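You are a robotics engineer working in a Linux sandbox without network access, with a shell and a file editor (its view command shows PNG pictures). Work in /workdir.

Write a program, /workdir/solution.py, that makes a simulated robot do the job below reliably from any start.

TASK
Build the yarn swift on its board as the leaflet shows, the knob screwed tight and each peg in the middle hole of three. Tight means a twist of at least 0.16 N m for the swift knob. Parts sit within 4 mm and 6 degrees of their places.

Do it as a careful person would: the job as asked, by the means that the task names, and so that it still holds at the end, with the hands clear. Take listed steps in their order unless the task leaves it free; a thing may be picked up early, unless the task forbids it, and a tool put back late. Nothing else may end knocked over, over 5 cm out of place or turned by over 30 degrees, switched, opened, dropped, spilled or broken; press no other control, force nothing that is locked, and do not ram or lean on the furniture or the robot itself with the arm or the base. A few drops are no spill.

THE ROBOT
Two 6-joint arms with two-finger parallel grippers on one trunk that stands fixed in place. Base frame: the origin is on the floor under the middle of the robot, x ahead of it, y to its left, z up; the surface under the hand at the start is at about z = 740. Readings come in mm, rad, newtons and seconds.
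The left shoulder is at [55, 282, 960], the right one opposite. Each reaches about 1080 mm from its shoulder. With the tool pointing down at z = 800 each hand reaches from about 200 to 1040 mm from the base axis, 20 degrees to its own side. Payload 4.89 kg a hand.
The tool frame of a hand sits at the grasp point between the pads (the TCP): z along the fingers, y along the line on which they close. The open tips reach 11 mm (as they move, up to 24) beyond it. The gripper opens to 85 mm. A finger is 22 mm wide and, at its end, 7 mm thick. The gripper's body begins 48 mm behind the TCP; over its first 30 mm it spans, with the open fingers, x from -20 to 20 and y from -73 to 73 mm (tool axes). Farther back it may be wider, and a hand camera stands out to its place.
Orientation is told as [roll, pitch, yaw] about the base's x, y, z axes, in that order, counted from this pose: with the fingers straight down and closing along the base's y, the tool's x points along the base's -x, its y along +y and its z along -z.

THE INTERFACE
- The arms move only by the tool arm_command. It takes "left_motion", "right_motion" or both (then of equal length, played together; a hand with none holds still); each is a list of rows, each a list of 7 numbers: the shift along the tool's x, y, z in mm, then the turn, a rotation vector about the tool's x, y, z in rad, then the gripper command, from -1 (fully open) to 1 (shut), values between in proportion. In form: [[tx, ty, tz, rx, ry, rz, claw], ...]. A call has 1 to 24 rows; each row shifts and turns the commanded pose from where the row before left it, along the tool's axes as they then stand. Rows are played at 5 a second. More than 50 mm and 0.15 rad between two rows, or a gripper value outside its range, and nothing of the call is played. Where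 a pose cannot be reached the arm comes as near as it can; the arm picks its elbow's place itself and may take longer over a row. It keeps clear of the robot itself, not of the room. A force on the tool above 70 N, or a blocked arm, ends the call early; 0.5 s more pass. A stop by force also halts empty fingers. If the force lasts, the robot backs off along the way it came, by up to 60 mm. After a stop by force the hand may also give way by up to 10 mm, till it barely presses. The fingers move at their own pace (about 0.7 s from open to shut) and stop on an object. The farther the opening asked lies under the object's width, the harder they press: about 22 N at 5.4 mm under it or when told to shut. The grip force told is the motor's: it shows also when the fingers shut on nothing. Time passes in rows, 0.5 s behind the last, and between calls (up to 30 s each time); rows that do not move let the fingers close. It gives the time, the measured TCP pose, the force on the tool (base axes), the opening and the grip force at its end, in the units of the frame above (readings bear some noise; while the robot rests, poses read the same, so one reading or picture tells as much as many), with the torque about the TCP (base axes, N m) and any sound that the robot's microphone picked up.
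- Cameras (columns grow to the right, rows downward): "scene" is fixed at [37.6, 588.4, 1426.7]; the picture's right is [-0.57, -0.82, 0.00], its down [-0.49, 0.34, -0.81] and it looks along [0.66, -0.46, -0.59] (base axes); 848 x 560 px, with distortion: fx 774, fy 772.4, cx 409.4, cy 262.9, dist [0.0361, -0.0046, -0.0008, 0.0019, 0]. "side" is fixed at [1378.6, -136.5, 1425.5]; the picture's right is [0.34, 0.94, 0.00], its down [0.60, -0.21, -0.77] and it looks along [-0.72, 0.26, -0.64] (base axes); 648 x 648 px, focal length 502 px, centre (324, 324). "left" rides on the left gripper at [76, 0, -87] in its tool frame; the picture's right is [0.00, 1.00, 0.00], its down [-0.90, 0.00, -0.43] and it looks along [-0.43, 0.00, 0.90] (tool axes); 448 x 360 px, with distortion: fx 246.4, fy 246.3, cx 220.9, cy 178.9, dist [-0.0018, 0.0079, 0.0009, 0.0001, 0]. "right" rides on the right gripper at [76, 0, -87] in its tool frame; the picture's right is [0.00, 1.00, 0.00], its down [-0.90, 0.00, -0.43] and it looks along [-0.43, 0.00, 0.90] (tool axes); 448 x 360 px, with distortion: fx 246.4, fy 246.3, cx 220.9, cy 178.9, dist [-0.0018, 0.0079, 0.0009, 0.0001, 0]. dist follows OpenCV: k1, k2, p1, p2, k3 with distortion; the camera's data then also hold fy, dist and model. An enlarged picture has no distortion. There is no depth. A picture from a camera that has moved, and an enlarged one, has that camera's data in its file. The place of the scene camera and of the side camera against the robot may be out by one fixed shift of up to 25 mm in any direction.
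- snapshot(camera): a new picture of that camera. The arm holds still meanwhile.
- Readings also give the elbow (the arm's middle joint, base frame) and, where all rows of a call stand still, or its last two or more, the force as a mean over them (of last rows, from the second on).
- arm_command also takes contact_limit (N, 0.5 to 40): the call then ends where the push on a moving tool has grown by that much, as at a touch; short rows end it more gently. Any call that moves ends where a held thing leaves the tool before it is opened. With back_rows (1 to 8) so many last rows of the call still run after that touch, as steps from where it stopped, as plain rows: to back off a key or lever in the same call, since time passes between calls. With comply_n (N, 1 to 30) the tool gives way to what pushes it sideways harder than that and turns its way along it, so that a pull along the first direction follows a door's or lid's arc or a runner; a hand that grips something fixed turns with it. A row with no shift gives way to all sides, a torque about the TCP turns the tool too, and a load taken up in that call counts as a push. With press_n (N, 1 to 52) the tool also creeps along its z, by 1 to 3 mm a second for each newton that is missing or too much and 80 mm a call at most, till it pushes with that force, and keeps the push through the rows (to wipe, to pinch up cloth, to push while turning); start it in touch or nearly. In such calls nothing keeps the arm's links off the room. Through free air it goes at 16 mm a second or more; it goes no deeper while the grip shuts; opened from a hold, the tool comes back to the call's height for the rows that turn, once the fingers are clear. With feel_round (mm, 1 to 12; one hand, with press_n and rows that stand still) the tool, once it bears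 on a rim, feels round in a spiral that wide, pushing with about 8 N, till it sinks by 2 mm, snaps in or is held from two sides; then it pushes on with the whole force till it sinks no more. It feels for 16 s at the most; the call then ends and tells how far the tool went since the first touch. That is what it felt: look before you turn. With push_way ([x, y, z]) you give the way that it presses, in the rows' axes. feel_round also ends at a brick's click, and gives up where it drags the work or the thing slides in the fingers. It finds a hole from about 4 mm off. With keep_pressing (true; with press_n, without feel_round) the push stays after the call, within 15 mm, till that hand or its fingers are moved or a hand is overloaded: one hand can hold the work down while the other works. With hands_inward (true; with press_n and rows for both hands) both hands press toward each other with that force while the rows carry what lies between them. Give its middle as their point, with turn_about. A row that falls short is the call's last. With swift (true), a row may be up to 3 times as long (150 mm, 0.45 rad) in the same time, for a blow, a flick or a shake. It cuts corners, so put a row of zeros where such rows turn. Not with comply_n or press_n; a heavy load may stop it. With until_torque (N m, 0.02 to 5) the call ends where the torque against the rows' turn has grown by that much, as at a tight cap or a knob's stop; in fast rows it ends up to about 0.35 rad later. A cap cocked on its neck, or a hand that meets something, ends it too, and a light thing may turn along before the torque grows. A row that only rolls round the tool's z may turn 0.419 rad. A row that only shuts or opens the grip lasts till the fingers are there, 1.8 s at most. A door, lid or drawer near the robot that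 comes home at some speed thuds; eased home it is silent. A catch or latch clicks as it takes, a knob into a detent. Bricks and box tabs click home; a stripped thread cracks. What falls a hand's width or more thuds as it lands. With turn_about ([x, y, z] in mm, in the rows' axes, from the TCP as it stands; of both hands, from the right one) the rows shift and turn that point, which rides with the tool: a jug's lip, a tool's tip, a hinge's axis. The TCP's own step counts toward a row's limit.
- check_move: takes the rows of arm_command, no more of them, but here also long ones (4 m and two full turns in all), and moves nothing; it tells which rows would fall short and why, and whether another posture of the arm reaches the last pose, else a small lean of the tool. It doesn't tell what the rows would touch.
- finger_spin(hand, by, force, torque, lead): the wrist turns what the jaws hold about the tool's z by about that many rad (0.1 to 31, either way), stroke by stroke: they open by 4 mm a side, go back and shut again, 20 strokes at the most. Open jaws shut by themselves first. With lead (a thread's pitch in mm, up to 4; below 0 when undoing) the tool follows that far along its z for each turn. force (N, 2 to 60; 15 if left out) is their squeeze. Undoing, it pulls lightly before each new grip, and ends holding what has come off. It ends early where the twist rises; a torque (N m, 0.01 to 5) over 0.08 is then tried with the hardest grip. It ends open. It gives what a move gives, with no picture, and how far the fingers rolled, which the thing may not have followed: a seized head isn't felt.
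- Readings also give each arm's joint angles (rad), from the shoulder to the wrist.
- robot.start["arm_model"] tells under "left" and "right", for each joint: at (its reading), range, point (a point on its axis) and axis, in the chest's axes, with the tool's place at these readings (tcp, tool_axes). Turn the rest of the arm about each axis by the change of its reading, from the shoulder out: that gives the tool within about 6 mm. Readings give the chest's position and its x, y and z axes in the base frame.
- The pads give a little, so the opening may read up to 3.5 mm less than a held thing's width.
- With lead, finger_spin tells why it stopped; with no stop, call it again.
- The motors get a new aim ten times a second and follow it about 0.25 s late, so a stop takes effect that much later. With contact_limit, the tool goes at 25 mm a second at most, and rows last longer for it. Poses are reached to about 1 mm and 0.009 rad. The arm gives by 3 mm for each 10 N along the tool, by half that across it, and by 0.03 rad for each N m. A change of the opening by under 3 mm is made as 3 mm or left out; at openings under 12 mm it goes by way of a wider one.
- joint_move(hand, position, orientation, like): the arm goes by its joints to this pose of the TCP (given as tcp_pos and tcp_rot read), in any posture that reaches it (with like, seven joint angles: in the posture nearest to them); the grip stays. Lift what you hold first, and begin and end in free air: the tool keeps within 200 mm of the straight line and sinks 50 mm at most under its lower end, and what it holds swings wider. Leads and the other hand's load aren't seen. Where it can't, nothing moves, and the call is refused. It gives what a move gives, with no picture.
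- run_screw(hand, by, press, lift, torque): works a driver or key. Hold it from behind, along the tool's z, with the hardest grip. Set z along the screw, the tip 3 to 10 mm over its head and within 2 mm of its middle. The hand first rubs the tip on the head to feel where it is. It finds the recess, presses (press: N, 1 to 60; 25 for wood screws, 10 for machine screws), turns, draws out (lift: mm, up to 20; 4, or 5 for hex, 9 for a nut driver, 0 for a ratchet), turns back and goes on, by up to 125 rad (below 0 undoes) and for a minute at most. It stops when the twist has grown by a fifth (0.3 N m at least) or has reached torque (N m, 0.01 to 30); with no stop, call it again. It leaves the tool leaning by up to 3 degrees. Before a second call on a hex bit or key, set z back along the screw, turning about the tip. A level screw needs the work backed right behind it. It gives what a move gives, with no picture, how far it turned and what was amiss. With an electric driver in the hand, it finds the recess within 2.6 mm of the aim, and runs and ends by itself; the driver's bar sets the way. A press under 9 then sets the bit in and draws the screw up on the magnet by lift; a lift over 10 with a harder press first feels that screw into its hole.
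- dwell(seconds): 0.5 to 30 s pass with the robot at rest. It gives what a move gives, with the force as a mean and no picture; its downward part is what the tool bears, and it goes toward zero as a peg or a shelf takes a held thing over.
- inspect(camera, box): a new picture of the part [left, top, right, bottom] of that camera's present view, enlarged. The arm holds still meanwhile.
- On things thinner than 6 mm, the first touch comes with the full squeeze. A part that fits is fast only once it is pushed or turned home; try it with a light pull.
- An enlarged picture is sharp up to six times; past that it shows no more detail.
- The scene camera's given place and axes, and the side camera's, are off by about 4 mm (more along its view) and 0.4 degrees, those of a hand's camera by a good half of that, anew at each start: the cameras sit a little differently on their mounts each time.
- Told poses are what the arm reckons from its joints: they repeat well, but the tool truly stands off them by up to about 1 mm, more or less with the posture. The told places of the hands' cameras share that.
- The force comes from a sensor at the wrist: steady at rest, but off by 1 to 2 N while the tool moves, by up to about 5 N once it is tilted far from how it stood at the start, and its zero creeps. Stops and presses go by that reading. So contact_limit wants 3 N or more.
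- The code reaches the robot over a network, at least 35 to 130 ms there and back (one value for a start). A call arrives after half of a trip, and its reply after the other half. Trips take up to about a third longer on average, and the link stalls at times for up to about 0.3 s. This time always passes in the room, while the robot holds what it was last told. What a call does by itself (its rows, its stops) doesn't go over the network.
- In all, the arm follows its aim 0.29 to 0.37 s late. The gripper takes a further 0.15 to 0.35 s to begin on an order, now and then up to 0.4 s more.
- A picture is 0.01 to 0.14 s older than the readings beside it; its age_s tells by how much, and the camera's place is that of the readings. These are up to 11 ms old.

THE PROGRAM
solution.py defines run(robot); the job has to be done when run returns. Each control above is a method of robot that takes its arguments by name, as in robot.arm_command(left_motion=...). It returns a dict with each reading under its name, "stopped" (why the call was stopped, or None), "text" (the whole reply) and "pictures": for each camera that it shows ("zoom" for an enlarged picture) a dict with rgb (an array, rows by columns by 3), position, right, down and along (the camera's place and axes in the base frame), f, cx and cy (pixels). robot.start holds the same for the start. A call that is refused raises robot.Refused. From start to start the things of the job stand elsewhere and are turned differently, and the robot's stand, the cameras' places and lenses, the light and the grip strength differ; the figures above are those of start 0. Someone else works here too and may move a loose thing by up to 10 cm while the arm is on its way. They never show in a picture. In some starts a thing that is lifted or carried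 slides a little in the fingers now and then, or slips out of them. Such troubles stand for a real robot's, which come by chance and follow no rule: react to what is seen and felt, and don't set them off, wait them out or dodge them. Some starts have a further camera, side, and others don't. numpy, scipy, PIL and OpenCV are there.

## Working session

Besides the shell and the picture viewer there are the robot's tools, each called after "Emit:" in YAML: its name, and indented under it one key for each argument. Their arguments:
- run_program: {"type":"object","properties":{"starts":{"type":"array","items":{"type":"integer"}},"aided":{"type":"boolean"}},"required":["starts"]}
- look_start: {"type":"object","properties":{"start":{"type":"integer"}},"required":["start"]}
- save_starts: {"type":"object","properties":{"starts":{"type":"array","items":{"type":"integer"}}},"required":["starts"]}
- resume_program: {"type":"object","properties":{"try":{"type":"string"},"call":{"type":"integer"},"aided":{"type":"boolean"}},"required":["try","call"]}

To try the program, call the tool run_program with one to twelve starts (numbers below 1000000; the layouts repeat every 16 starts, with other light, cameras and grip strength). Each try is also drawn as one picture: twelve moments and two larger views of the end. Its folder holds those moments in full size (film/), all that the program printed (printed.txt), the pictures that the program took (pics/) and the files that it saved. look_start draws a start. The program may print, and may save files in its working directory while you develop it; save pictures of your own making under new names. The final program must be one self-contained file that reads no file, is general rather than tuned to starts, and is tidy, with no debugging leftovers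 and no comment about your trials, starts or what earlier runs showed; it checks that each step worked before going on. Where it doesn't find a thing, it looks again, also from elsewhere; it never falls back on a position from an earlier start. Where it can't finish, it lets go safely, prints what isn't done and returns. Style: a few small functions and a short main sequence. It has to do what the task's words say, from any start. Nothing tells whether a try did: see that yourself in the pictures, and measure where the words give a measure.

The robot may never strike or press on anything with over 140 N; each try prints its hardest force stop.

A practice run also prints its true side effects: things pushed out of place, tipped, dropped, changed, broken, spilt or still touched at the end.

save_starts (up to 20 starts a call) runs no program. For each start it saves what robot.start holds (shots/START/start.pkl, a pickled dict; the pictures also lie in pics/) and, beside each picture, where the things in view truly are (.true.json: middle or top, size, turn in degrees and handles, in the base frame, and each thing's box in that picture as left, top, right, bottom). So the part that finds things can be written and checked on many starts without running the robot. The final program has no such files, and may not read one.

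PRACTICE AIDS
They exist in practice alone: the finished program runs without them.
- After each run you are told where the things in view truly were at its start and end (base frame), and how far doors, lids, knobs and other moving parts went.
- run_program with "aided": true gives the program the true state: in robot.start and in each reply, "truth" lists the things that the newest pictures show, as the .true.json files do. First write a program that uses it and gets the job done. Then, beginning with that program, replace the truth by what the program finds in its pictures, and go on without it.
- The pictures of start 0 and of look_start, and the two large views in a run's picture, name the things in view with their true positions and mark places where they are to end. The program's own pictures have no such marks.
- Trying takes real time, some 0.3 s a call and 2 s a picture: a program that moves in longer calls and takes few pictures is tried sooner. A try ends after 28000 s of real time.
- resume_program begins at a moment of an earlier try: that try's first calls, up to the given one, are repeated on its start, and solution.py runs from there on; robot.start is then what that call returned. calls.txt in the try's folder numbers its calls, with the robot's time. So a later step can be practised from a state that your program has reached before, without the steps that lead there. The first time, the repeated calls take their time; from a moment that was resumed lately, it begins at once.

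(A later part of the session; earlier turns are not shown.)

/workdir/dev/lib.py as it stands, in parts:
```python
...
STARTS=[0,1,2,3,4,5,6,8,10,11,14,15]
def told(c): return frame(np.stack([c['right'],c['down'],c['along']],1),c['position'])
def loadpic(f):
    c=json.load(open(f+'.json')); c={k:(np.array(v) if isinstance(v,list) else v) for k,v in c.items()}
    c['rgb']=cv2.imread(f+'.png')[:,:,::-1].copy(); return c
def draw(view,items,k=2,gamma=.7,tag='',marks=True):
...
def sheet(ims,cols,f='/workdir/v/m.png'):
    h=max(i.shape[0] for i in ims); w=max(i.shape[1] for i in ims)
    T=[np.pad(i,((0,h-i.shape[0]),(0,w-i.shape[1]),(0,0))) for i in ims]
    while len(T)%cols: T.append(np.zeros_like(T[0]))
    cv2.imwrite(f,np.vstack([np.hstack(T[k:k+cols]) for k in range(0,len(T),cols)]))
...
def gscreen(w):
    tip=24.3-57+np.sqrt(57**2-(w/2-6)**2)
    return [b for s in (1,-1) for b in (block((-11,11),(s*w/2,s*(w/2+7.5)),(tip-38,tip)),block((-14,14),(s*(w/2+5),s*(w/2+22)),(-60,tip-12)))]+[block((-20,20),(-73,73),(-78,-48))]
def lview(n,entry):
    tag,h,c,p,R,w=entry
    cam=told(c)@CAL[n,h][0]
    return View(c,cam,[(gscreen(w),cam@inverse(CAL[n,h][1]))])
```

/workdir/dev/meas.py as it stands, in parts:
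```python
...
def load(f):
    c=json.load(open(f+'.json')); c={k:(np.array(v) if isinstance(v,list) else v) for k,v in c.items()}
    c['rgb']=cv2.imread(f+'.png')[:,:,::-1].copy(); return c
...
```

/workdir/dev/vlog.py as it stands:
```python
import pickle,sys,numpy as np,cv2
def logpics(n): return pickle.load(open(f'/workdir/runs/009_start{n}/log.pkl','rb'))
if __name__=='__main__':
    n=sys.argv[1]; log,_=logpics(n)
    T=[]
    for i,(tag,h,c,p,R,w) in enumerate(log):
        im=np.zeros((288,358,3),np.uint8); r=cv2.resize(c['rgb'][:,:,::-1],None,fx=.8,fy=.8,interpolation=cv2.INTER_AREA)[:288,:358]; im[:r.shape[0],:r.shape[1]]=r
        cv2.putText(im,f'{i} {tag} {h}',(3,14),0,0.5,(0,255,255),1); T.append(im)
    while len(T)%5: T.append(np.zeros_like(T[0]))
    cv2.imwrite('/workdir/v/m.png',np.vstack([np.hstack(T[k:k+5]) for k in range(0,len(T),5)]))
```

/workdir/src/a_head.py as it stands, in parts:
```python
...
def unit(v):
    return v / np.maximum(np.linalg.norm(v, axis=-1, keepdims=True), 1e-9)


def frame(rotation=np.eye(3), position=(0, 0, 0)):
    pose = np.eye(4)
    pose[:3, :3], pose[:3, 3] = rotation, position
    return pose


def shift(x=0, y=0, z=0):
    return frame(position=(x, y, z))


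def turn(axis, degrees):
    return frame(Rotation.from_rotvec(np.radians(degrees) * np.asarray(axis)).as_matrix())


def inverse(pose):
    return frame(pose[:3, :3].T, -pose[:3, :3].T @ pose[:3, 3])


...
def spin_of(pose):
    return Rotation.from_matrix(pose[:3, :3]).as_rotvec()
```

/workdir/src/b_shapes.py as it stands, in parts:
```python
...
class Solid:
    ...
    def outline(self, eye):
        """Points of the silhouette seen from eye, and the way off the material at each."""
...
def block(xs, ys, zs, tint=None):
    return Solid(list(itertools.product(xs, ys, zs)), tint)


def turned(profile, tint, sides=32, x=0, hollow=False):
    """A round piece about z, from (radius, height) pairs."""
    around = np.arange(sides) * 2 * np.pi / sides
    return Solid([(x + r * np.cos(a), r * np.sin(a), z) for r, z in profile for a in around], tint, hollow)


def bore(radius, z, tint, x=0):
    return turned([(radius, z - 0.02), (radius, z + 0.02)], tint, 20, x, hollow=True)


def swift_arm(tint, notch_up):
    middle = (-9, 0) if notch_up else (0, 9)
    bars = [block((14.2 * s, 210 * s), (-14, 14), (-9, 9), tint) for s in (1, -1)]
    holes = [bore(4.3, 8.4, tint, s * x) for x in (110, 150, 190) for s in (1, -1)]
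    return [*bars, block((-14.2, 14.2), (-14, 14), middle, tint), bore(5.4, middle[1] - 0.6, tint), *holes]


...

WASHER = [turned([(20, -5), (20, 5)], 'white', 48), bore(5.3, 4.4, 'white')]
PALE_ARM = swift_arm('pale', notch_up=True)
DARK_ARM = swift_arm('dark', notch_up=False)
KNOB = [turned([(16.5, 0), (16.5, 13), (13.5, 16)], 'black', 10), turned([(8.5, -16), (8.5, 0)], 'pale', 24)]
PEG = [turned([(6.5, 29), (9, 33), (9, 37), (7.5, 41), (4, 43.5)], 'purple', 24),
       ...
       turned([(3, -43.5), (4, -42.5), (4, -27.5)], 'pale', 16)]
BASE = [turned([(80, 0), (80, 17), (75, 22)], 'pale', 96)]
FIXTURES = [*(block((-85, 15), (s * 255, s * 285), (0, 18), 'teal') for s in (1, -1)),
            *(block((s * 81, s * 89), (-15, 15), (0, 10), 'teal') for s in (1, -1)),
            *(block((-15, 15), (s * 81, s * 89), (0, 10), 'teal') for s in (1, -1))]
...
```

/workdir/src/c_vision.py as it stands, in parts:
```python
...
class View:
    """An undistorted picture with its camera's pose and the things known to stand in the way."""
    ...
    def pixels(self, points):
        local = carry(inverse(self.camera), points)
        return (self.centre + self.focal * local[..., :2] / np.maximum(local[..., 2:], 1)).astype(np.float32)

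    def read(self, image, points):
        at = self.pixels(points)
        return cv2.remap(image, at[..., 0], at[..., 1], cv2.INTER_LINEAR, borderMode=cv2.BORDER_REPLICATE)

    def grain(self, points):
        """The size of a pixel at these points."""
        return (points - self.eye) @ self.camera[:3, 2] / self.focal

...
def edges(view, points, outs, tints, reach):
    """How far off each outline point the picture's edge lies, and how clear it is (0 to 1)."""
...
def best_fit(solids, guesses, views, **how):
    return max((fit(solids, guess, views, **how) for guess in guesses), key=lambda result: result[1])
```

View /workdir/v/m.png

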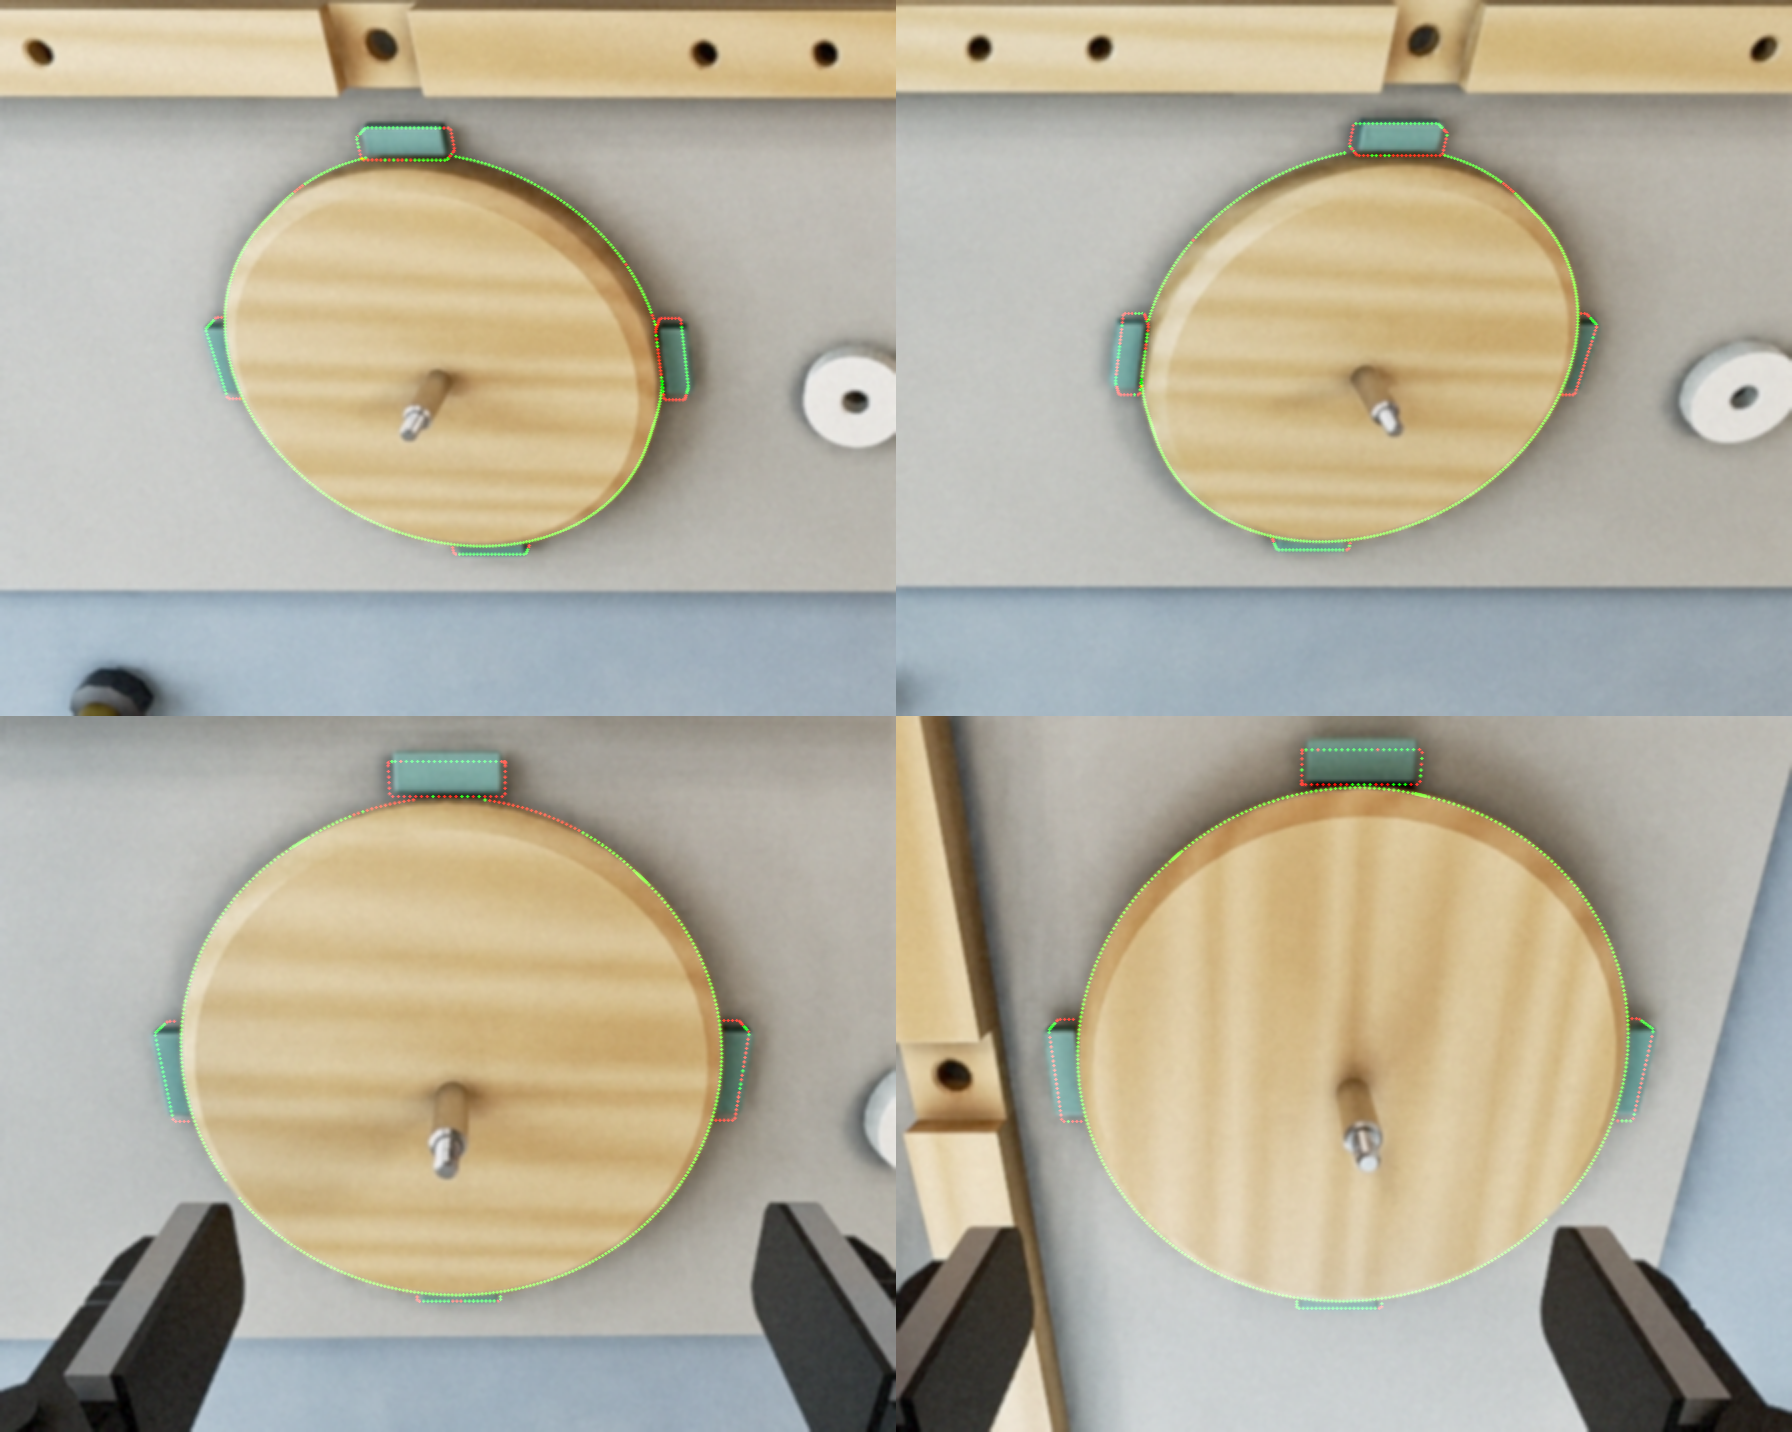

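```bash
cd /workdir && cat >> dev/lib.py <<'E'
def tune(build,x0,cases,rounds=3,reach=1.5,verbose=True):
    """joint Gauss-Newton on the dimensions, poses refitted"""
    x=np.array(x0,float); poses=[c[1] for c in cases]
    for r in range(rounds):
        sol=build(x); alt=[build(x+.3*e) for e in np.eye(len(x))]
        A=np.eye(len(x))*3; b=np.zeros(len(x)); sc=[]
        for i,(v,T0,slack) in enumerate(cases):
            T,s=fit(sol,T0,[v],reach=4,slack=slack); poses[i]=T; sc.append(s)
            P,O,Ti=outline(sol,T,v)
            if len(P)<10: continue
            g,c=edges(v,P,O,Ti,reach)
            J=[]
            for a in alt:
                P2,O2,_=outline(a,T,v)
                rays=unit(P-v.eye); D=P2[None]-P[:,None]; D2=D-(D*rays[:,None]).sum(2,keepdims=True)*rays[:,None]
                k=(np.linalg.norm(D2,axis=2)+3*(1-O@O2.T)).argmin(1); d=D[np.arange(len(P)),k]
                J.append(np.clip((d*(O+O2[k])/2).sum(1)/.3,-1.5,1.5))
            L=np.hstack([np.array(J).T,O,np.cross(P-T[:3,3],O)])
            sg=.1+v.grain(P); w=c/(1+(g/(3*sg))**2)**2/(3*sg)**2
            H=L.T*w@L; h=L.T@(w*g); n=len(x)
            st=1/np.array([*slack[:3],*np.radians(slack[3:])])**2
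            H[n:,n:]+=np.diag(st); h[n:]-=st*np.r_[T[:3,3]-T0[:3,3],spin_of(frame(T[:3,:3]@T0[:3,:3].T))]
            K=H[:n,n:]@np.linalg.inv(H[n:,n:]); A+=H[:n,:n]-K@H[n:,:n]; b+=h[:n]-K@h[n:]
        x+=np.clip(np.linalg.solve(A,b),-1,1)
        if verbose: print(x,'score %.2f min %.2f'%(np.mean(sc),np.min(sc)))
    return x,poses
def truths(th,k): return [t for t in th if k in t['name']]
E
cat > dev/t6.py <<'E'
from lib import *
B=[];W=[];Pg=[];F=[];K=[]
for n in STARTS:
    log,th=logpics(n)
    S=np.array(truths(th,'pale')[0]['centre'])+[120,0,-9]
    for e in log:
        v=lview(n,e)
        if e[0] in ('base','base close'):
            v.screens.append((FIXTURES,shift(*S))); B.append((v,shift(*S),(3,3,.15,.02,.02,.02)))
        if e[0] in('base','peg','base close'):
            v=lview(n,e); v.screens+=[(BASE,shift(*S))]+[(PEG,shift(*t['centre'])) for t in truths(th,'peg')]; F.append((v,shift(*S),(3,3,.1,.02,.02,.1)))
        if e[0]=='washer': W.append((v,shift(*truths(th,'washer')[0]['centre']),(3,3,.15,.02,.02,.02)))
        if e[0]=='peg':
            for t in truths(th,'peg'):
                if abs(t['centre'][0]-S[0])<5 and (t['centre'][1]>S[1])==(e[1]=='left'):
                    v=lview(n,e); v.screens.append((FIXTURES,shift(*S))); Pg.append((v,shift(*t['centre'])@shift(z=.5),(3,3,.1,.02,.02,.02)))
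x,_=tune(lambda x:[turned([(x[0],0),(x[0],x[1]),(x[2],22)],'pale',96)],[80,17,75],B,5)
x,_=tune(lambda x:[turned([(x[0],-5),(x[0],5)],'white',48),bore(x[1],x[2],'white')],[20,5.3,4.4],W)
fx=lambda x:[*(block((x[0],x[1]),(s*x[2],s*x[3]),(0,x[4]),'teal') for s in (1,-1)),*(block((s*81,s*x[5]),(-x[6],x[6]),(0,x[7]),'teal') for s in (1,-1)),*(block((-x[6],x[6]),(s*81,s*x[5]),(0,x[7]),'teal') for s in (1,-1))]
x,ps=tune(fx,[-85,15,255,285,18,90,14,10],F,6,3)
sheet([draw(F[i][0],[(fx(x),ps[i])],1.3) for i in (2,3,4,5,8,9)],3)
E
time python dev/t6.py
```

```text
[79.8 16.  75. ] score 0.84 min 0.55
[79.74 15.89 74.6 ] score 0.96 min 0.86
[79.78 15.71 74.4 ] score 0.96 min 0.90
[79.83 15.56 74.22] score 0.97 min 0.90
[79.86 15.47 74.07] score 0.96 min 0.90
[19.98  5.31  4.18] score 0.97 min 0.90
[19.98  5.32  4.11] score 0.97 min 0.90
[19.98  5.32  4.09] score 0.97 min 0.90
[-84.9   16.   255.56 285.13  18.08  90.19  13.48   9.  ] score 0.82 min 0.54
[-84.76  17.   255.89 285.31  18.36  90.3   13.35   8.54] score 0.88 min 0.57
[-84.63  17.89 256.13 285.45  18.62  90.33  13.32   8.39] score 0.89 min 0.58
[-84.37  18.51 256.27 285.57  18.67  90.35  13.31   8.33] score 0.89 min 0.62
[-84.19  18.94 256.36 285.66  18.64  90.36  13.31   8.31] score 0.89 min 0.62
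[-84.06  19.26 256.42 285.73  18.58  90.37  13.31   8.29] score 0.89 min 0.62
real	1m0.931s
user	1m0.255s
sys	0m0.840s
```

View /workdir/v/m.png

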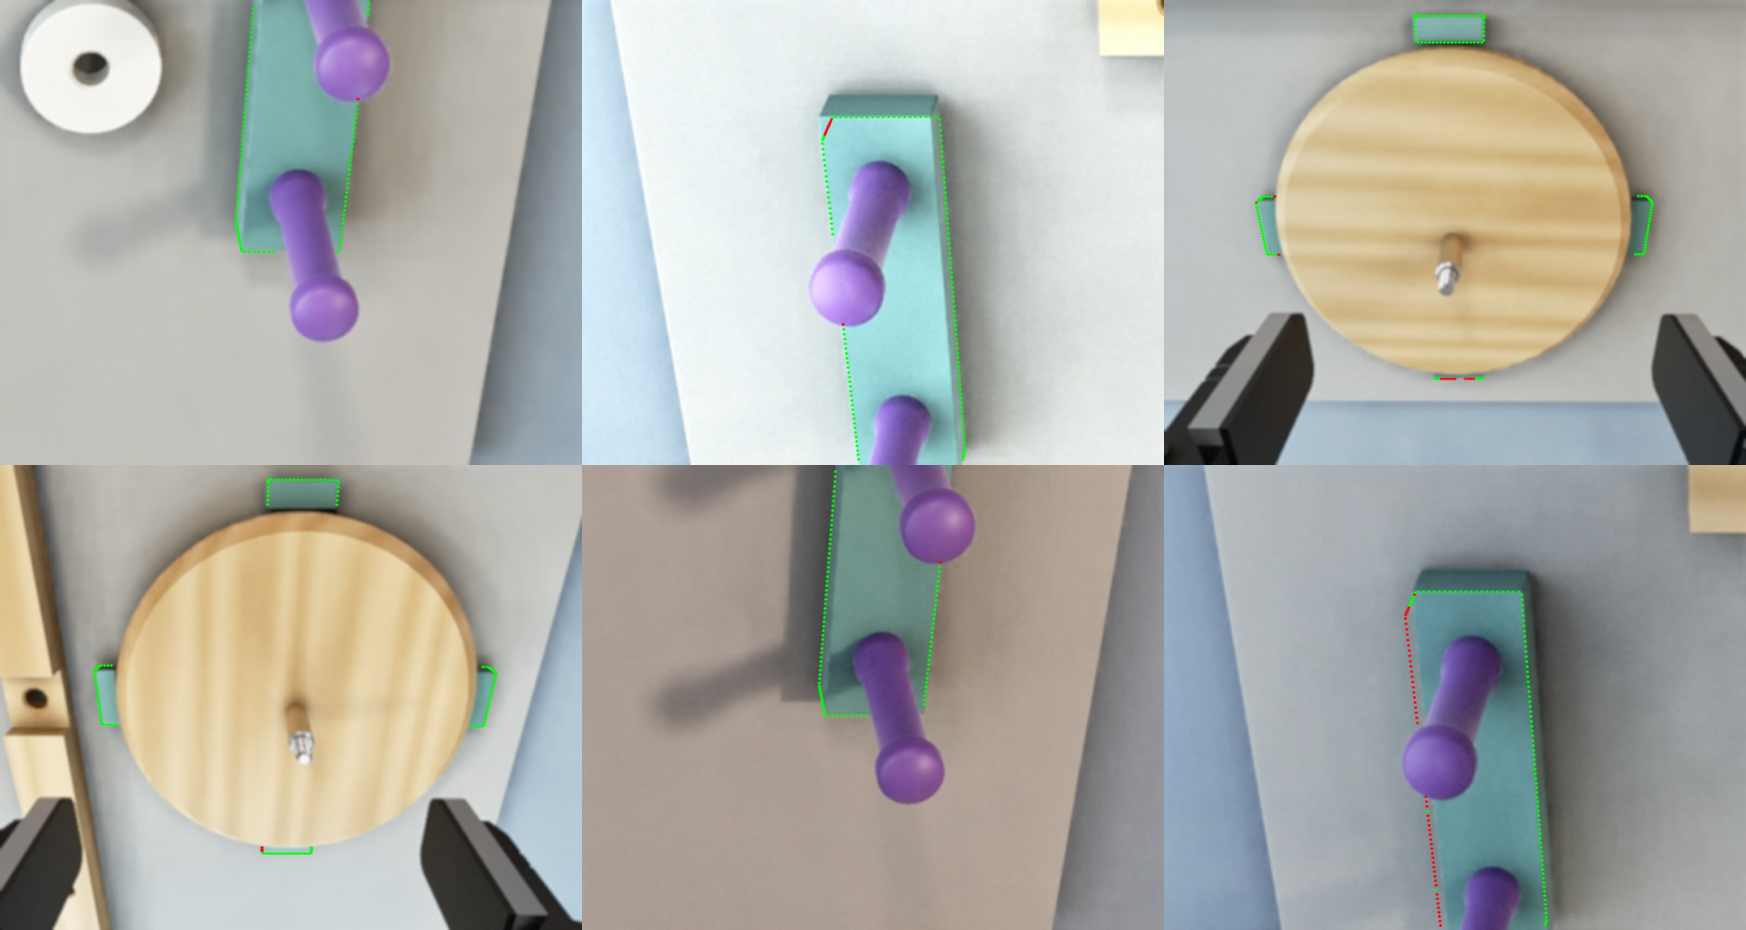

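```bash
cd /workdir && python - <<'E'
s=open('src/b_shapes.py').read()
s=s.replace("bore(5.3, 4.4, 'white')","bore(5.3, 4, 'white')").replace("bore(4.3, 8.4,","bore(4.3, 8,").replace("middle[1] - 0.6","middle[1] - 1")
s=s.replace("[(80, 0), (80, 17), (75, 22)]","[(79.85, 0), (79.85, 15.4), (74, 22)]")
s=s.replace("block((-85, 15), (s * 255, s * 285), (0, 18)","block((-89, 19), (s * 256, s * 284), (0, 18)").replace("(s * 81, s * 89)","(s * 82, s * 90)").replace("(-15, 15)","(-13, 13)").replace("(0, 10), 'teal'","(0, 8), 'teal'")
open('src/b_shapes.py','w').write(s)
E
cat > dev/t7.py <<'E'
from lib import *
Pg=[];K=[];A=[]
for n in STARTS:
    log,th=logpics(n)
    S=np.array(truths(th,'pale')[0]['centre'])+[120,0,-9]
    kn=truths(th,'knob')[0]
    for e in log:
        v=lview(n,e)
        if e[0]=='peg':
            for t in truths(th,'peg'):
                if abs(t['centre'][0]-S[0]+(0 if e[1]=='left' else 70))<5 and (t['centre'][1]>S[1])==(e[1]=='left'):
                    v.screens.append((FIXTURES,shift(*S))); Pg.append((v,shift(*t['centre'])@shift(z=.5),(3,3,.1,.3,.3,.02)))
        if e[0]=='knob':
            if kn['tilt']==66: G=[shift(*kn['centre'])@turn(Z,a)@turn(Y,66)@turn(Z,b) for a in range(-30,31,15) for b in (0,18)]; sl=(3,3,3,2,2,9)
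            else: G=[shift(*kn['centre'])@turn(Y,kn['tilt'])@turn(Z,b) for b in (0,9,18,27)]; sl=(3,3,.1,.05,.05,9)
            T,s=best_fit(KNOB,G,[v],slack=sl); print(n,e[1],kn,T[:3,3],T[:3,2],'%.2f'%s) if kn['tilt']==66 else 0
            if kn['tilt']!=66: T[2,3]=kn['centre'][2]
            K.append((v,T,sl))
for n,f,hand in []: pass
kb=lambda x:[turned([(x[0],x[1]),(x[2],x[3]),(x[4],16)],'black',10),turned([(x[5],-16),(x[5],x[1])],'pale',24)]
x,ps=tune(kb,[16.5,0,16.5,13,13.5,8.5],K,6)
ims=[draw(K[i][0],[(kb(x),ps[i])],3)[330:750,450:900] for i in (0,1,2,3,4,5,20,21)]
pg=lambda x:[turned([(x[0],x[1]),(9,x[2]),(9,x[3]),(x[4],41.5),(x[5],43.5)],'purple',24),turned([(x[6],x[7]),(x[0],x[1])],'purple',24),turned([(x[8],-27.5),(x[8],x[9]),(x[6],x[7])],'purple',24)]
x,ps=tune(pg,[6.5,29,33,37,7,4,6.5,-21,8,-23],Pg,5)
for i in (0,1,4,5):
    im=draw(Pg[i][0],[(pg(x),ps[i])],2.5); u=(Pg[i][0].pixels(ps[i][:3,3])*2.5).astype(int); ims.append(im[max(0,u[1]-190):u[1]+230,u[0]-225:u[0]+225])
sheet(ims,4)
E
time python dev/t7.py
```

```text
0 left {'name': 'swift knob', 'centre': [944.0, -202.0, 755.0], 'size': [32.0, 32.0, 32.0], 'yaw': 121.0, 'tilt': 66, 'foot_top_z': [728.0, 782.0]} [ 945.71 -198.46  753.19] [0.91 0.08 0.41] 0.74
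0 right {'name': 'swift knob', 'centre': [944.0, -202.0, 755.0], 'size': [32.0, 32.0, 32.0], 'yaw': 121.0, 'tilt': 66, 'foot_top_z': [728.0, 782.0]} [ 944.53 -202.12  755.  ] [0.91 0.03 0.41] 0.76
[15.74 -0.13 16.22 12.84 13.31  8.64] score 0.79 min 0.71
[15.6  -0.24 16.   13.02 13.19  8.71] score 0.93 min 0.73
[15.57 -0.3  15.96 13.09 13.14  8.71] score 0.93 min 0.76
[15.56 -0.34 15.95 13.11 13.12  8.72] score 0.93 min 0.77
[15.55 -0.35 15.94 13.11 13.12  8.72] score 0.93 min 0.77
[15.55 -0.36 15.94 13.11 13.11  8.72] score 0.93 min 0.78
[  6.47  29.    33.05  37.6    7.08   4.     6.61 -21.19   8.09 -22.59] score 0.90 min 0.86
[  6.39  29.    33.34  37.99   7.17   4.     6.71 -21.78   8.09 -22.16] score 0.90 min 0.87
[  6.31  29.08  33.72  38.36   7.28   4.     6.83 -22.78   8.09 -21.7 ] score 0.89 min 0.86
[  6.2   29.2   34.08  38.67   7.43   4.     6.99 -23.77   8.08 -21.35] score 0.88 min 0.85
[  6.18  29.28  34.28  38.86   7.54   4.     7.03 -24.16   8.16 -21.38] score 0.92 min 0.89
real	0m17.260s
user	0m17.143s
sys	0m0.272s
```

View /workdir/v/m.png

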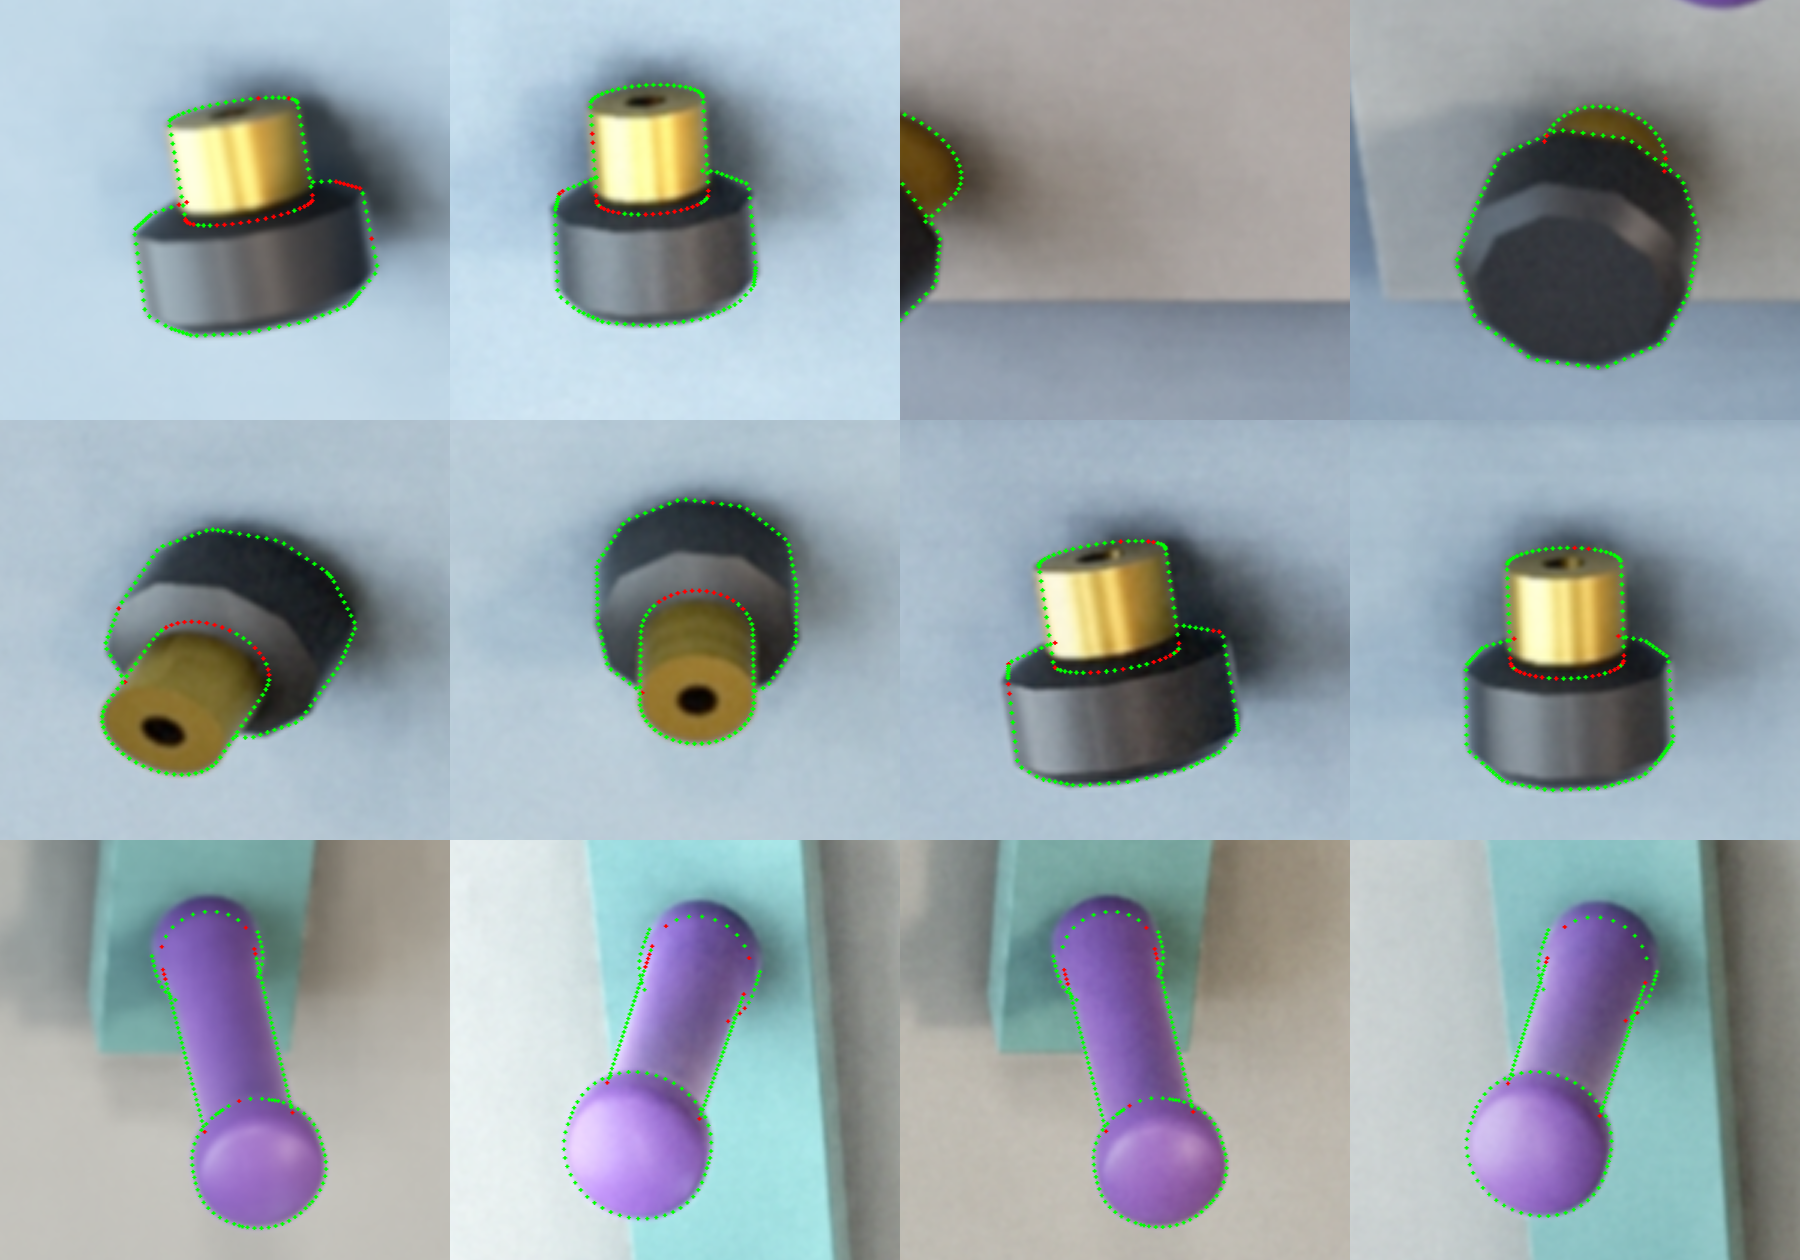

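```bash
cd /workdir && python - <<'E'
s=open('src/b_shapes.py').read()
s=s.replace("KNOB = [turned([(16.5, 0), (16.5, 13), (13.5, 16)], 'black', 10), turned([(8.5, -16), (8.5, 0)], 'pale', 24)]",
"KNOB = [turned([(9, -2), (15.6, 0), (16, 13), (13.1, 16)], 'black', 10),\n        turned([(8.7, -16), (8.7, -2)], 'pale', 24), bore(3, -16, 'pale')]")
open('src/b_shapes.py','w').write(s)
E
grep -n "" runs/008_start13/printed.txt | cut -c1-170 | head -30; cat runs/008_start13/pics/096_zoom.json; ls runs/008_start13/pics runs/005_start13/pics | tr '\n' ' '
```

```text
1:  T swift arm 705.0 -39.0 793.0 yaw -91.0 tilt 0;  T swift arm 705.0 -39.0 793.0 yaw -1.0 tilt 0;  T wift knob 705.0 -39.0 820.0 yaw -164.0 tilt 0;  T wift base 705.0 -
2:hole [706.9  111.61 801.  ]
3:peg left t 228.7 p [705.2 230.3 834.6] rot [-0.002, 0.005, -0.005] w 17.6 g 41.6 f [0.  0.1 0. ] m [-0.02, 0.01, 0.0] q7 0.08 []
4:up left t 229.8 p [704.3 230.2 900.4] rot [-0.002, 0.007, -0.005] w 17.6 g 41.7 f [ 0.8  0.1 -0.9] m [-0.01, 0.13, -0.02] q7 0.08 []
5:hover left t 234.7 p [707.4 111.4 886.6] rot [0.002, -0.002, 0.003] w 17.6 g 41.6 f [ 0.3  0.4 -1.2] m [-0.05, 0.05, 0.0] q7 0.262 []
6:down left t 235.9 p [707.3 111.3 884.3] rot [0.002, -0.002, 0.003] w 17.6 g 41.8 f [ 0.4 -0.3 -0.3] m [0.05, 0.08, 0.0] q7 0.262 []
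7:down left t 236.9 p [707.3 111.2 882.7] rot [0.002, -0.002, 0.003] w 17.6 g 41.7 f [ 0.1 -0.4  0.1] m [0.05, 0.02, 0.01] q7 0.262 []
8:down left t 238.1 p [707.3 111.2 880.4] rot [0.002, -0.002, 0.003] w 17.6 g 41.6 f [ 0.1 -0.2  0.1] m [0.01, 0.04, 0.01] q7 0.262 []
9:down left t 239.2 p [707.5 111.2 878.2] rot [0.002, -0.002, 0.003] w 17.6 g 41.9 f [ 0.   0.3 -0.4] m [-0.05, 0.0, 0.01] q7 0.262 []
10:down left t 240.2 p [707.1 111.  876.5] rot [0.002, -0.002, 0.003] w 17.6 g 42.1 f [-0.6  0.  -0.8] m [0.01, -0.07, 0.0] q7 0.262 []
11:down left t 241.3 p [707.2 111.2 874.5] rot [0.002, -0.002, 0.003] w 17.6 g 41.4 f [ 0.1 -0.2 -0.9] m [0.02, 0.02, 0.0] q7 0.262 []
12:down left t 242.4 p [707.3 111.  872.3] rot [0.002, -0.002, 0.003] w 17.6 g 42.3 f [ 0.1 -0.3 -0.2] m [0.04, 0.01, 0.0] q7 0.262 []
13:down left t 243.5 p [707.2 111.1 870.1] rot [0.002, -0.002, 0.003] w 17.6 g 41.5 f [-0.1 -0.5 -0.2] m [0.06, -0.01, -0.01] q7 0.262 []
14:down left t 244.6 p [707.1 111.1 868.1] rot [0.002, -0.002, 0.003] w 17.6 g 41.8 f [ 0.2 -0.7  0.1] m [0.09, 0.03, 0.01] q7 0.262 []
15:down left t 245.7 p [707.1 111.  866.1] rot [0.002, -0.002, 0.003] w 17.6 g 41.4 f [ 0.3 -0.6  0.4] m [0.09, 0.07, 0.01] q7 0.262 []
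16:down left t 247.0 p [707.4 111.2 864.7] rot [-0.003, -0.005, -0.004] w 17.6 g 41.9 f [ 0.   0.8 -0.2] m [0.03, -0.01, 0.01] q7 0.251 []
17:down left t 248.1 p [707.3 111.4 862.6] rot [-0.005, -0.005, -0.005] w 17.6 g 41.8 f [-0.2  0.4  0.1] m [0.05, -0.03, 0.0] q7 0.251 []
18:  T swift peg 635.0 230.0 797.0 yaw -90.0 tilt 0;  T swift peg 708.0 111.0 826.0 yaw -90.0 tilt 1;  T swift peg 635.0 -310.0 797.0 yaw -90.0 tilt 0;  T swift peg 705.0
19:back left t 249.6 p [707.1 111.3 865.3] rot [-0.005, -0.005, -0.005] w 17.6 g 41.3 f [ 0.2  0.  -0.2] m [-0.01, 0.05, -0.01] q7 0.251 []
20:  T swift arm 705.0 -39.0 793.0 yaw -91.0 tilt 1;  T swift peg 635.0 230.0 797.0 yaw -90.0 tilt 0;  T swift peg 708.0 111.0 828.0 yaw -90.0 tilt 1;  T swift peg 635.0 
21:back left t 251.0 p [707.  111.4 868.5] rot [-0.005, -0.005, -0.005] w 17.6 g 42.2 f [ 0.4 -0.5 -0.7] m [0.06, 0.06, -0.01] q7 0.251 []
22:  T swift arm 705.0 -39.0 793.0 yaw -91.0 tilt 0;  T swift peg 635.0 230.0 797.0 yaw -90.0 tilt 0;  T swift peg 707.0 111.0 832.0 yaw -90.0 tilt 1;  T swift peg 635.0 
23:back left t 252.4 p [707.  111.2 871.6] rot [-0.005, -0.005, -0.005] w 17.6 g 41.8 f [ 0.4 -0.5 -0.6] m [0.07, 0.07, 0.0] q7 0.251 []
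24:  T swift arm 705.0 -39.0 793.0 yaw -91.0 tilt 0;  T swift peg 635.0 230.0 797.0 yaw -90.0 tilt 0;  T swift peg 708.0 111.0 834.0 yaw -90.0 tilt 1;  T swift peg 635.0 
25:  T swift arm 705.0 -39.0 793.0 yaw -94.0 tilt 0;  T swift peg 635.0 230.0 797.0 yaw -90.0 tilt 0;  T swift peg 716.0 110.0 829.0 yaw -87.0 tilt 0;  T swift peg 635.0 
26:hole [697.87 151.57 801.  ]
27:peg left t 263.5 p [635.6 230.2 834.9] rot [0.002, -0.001, 0.004] w 17.6 g 41.8 f [-0.3  0.7  0. ] m [-0.1, -0.03, 0.0] q7 0.099 []
28:up left t 264.6 p [634.5 230.8 899.8] rot [0.002, 0.0, 0.004] w 17.6 g 41.7 f [ 0.4 -0.6 -1.1] m [0.09, 0.06, -0.01] q7 0.099 []
29:hover left t 267.8 p [699.6 151.8 886.3] rot [0.005, 0.002, -0.005] w 17.6 g 41.8 f [0.2 0.2 0.1] m [-0.02, 0.05, 0.0] q7 0.199 []
30:down left t 269.0 p [698.9 151.8 883.8] rot [0.005, 0.002, -0.005] w 17.6 g 41.3 f [ 0.1 -0.2 -0.3] m [0.03, 0.01, 0.01] q7 0.201 []
{"position": [629.6, 230.3, 988.8], "right": [0.0055, 1.0, -0.0005], "down": [0.9063, -0.0048, 0.4225], "along": [0.4225, -0.0028, -0.9063], "f": 788.1, "cx": 226.9, "cy": 127.7, "age_s": 0.138}runs/005_start13/pics: 000_left.json 000_left.png 000_right.json 000_right.png 000_scene.json 000_scene.png 000_side.json 000_side.png 012_zoom.json 012_zoom.png 015_zoom.json 015_zoom.png 018_scene.json 018_scene.png 029_left.json 029_left.png 030_scene.json 030_scene.png 033_zoom.json 033_zoom.png 036_scene.json 036_scene.png 047_left.json 047_left.png 048_scene.json 048_scene.png 050_zoom.json 050_zoom.png 054_scene.json 054_scene.png 060_zoom.json 060_zoom.png 068_zoom.json 068_zoom.png 071_zoom.json 071_zoom.png 072_scene.json 072_scene.png 075_scene.json 075_scene.png 076_zoom.json 076_zoom.png 079_scene.json 079_scene.png 080_zoom.json 080_zoom.png 083_scene.json 083_scene.png 084_zoom.json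 084_zoom.png  runs/008_start13/pics: 085_scene.json 085_scene.png 088_zoom.json 088_zoom.png 096_zoom.json 096_zoom.png 100_zoom.json 100_zoom.png 114_zoom.json 114_zoom.png 115_scene.json 115_scene.png 117_scene.json 117_scene.png 119_scene.json 119_scene.png 121_scene.json 121_scene.png 124_scene.json 124_scene.png 127_zoom.json 127_zoom.png 134_zoom.json 134_zoom.png 138_zoom.json 138_zoom.png 152_zoom.json 152_zoom.png 153_scene.json 153_scene.png 155_scene.json 155_scene.png 157_scene.json 157_scene.png 159_scene.json 159_scene.png 162_scene.json 162_scene.png 
```

```bash
cd /workdir && cat > dev/t8.py <<'E'
from lib import *
st=pickle.load(open('/workdir/shots/13/start.pkl','rb'))
def toolof(r,h): return frame(Rotation.from_euler('xyz',r[h+'_tcp_rot']).as_matrix()@np.diag([-1.,1,-1]),r[h+'_tcp_pos'])
c=loadpic('/workdir/runs/008_start13/pics/../../005_start13/pics/000_left')
M=inverse(toolof(st,'left'))@told(st['pictures']['left'])
v=View(st['pictures']['left'],M)
D,s=best_fit(PADS,[shift(*d) for d in itertools.product((-2,2),(-2,2),(-3,0,3))],[v],reach=3,slack=(4,4,4,.2,.2,.2)); M2=inverse(D)@M; print(s,M2[:3,3])
C=[]
for k in (96,100,114,134,138,152):
    c=loadpic(f'/workdir/runs/008_start13/pics/{k:03d}_zoom'); v=View(c,M2,[(gscreen(17.6),np.eye(4))])
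    C.append((v,shift(z=834.6-797.5)@turn(X,180),(1,.3,.3,1,2,.02)))
for n in STARTS:
    log,th=logpics(n)
    S=np.array(truths(th,'pale')[0]['centre'])+[120,0,-9]
    for e in log:
        if e[0]=='peg':
            v=lview(n,e)
            for t in truths(th,'peg'):
                if abs(t['centre'][0]-S[0]+(0 if e[1]=='left' else 70))<5 and (t['centre'][1]>S[1])==(e[1]=='left'):
                    C.append((v,shift(*t['centre'])@shift(z=.5),(3,3,.1,.3,.3,.02)))
pg=lambda x:[turned([(x[0],30),(9,x[1]),(9,x[2]),(x[3],41.5),(4,43.5)],'purple',24),turned([(x[4],-19),(x[0],30)],'purple',24),turned([(x[5],x[6]),(x[5],x[7]),(x[4],-19)],'purple',24),turned([(3,x[8]),(4,x[8]+1),(4,x[6])],'pale',16)]
x,ps=tune(pg,[6.3,34,38.5,7.4,6.8,8,-27.5,-23,-43.5],C,5)
print([ (p[:3,3],np.degrees(spin_of(p@turn(X,180)))) for p in ps[:6]])
ims=[draw(C[i][0],[(pg(x),ps[i])],2,.5)[:,230:670] for i in (0,1,2,3,6,7,8,9)]
sheet(ims,4)
E
time python dev/t8.py
```

```text
0.9999931826242894 [ 75.49  -1.64 -84.49]
[  6.29  34.14  38.73   7.51   6.78   8.06 -27.71 -22.4  -43.84] score 0.85 min 0.80
[  6.31  34.25  38.88   7.58   6.74   8.04 -27.68 -21.74 -43.99] score 0.85 min 0.81
[  6.32  34.39  39.     7.65   6.71   8.02 -27.61 -21.31 -44.05] score 0.85 min 0.80
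[  6.33  34.55  39.11   7.73   6.69   8.   -27.52 -20.97 -44.04] score 0.85 min 0.81
[  6.33  34.67  39.21   7.8    6.69   8.   -27.42 -20.7  -43.96] score 0.85 min 0.81
[(array([-0.51, -0.08, 37.12]), array([ 0.33, -0.45, -0.  ])), (array([-0.43, -0.07, 37.13]), array([ 0.35, -0.56, -0.  ])), (array([-0.5 , -0.07, 37.1 ]), array([ 0.36, -0.4 , -0.  ])), (array([ 0.49, -0.25, 37.18]), array([ 0.64,  0.04, -0.  ])), (array([ 0.59, -0.27, 37.18]), array([ 0.66, -0.05, -0.  ])), (array([ 0.57, -0.25, 37.15]), array([ 0.62, -0.01, -0.  ]))]
real	0m12.114s
user	0m12.127s
sys	0m0.148s
```

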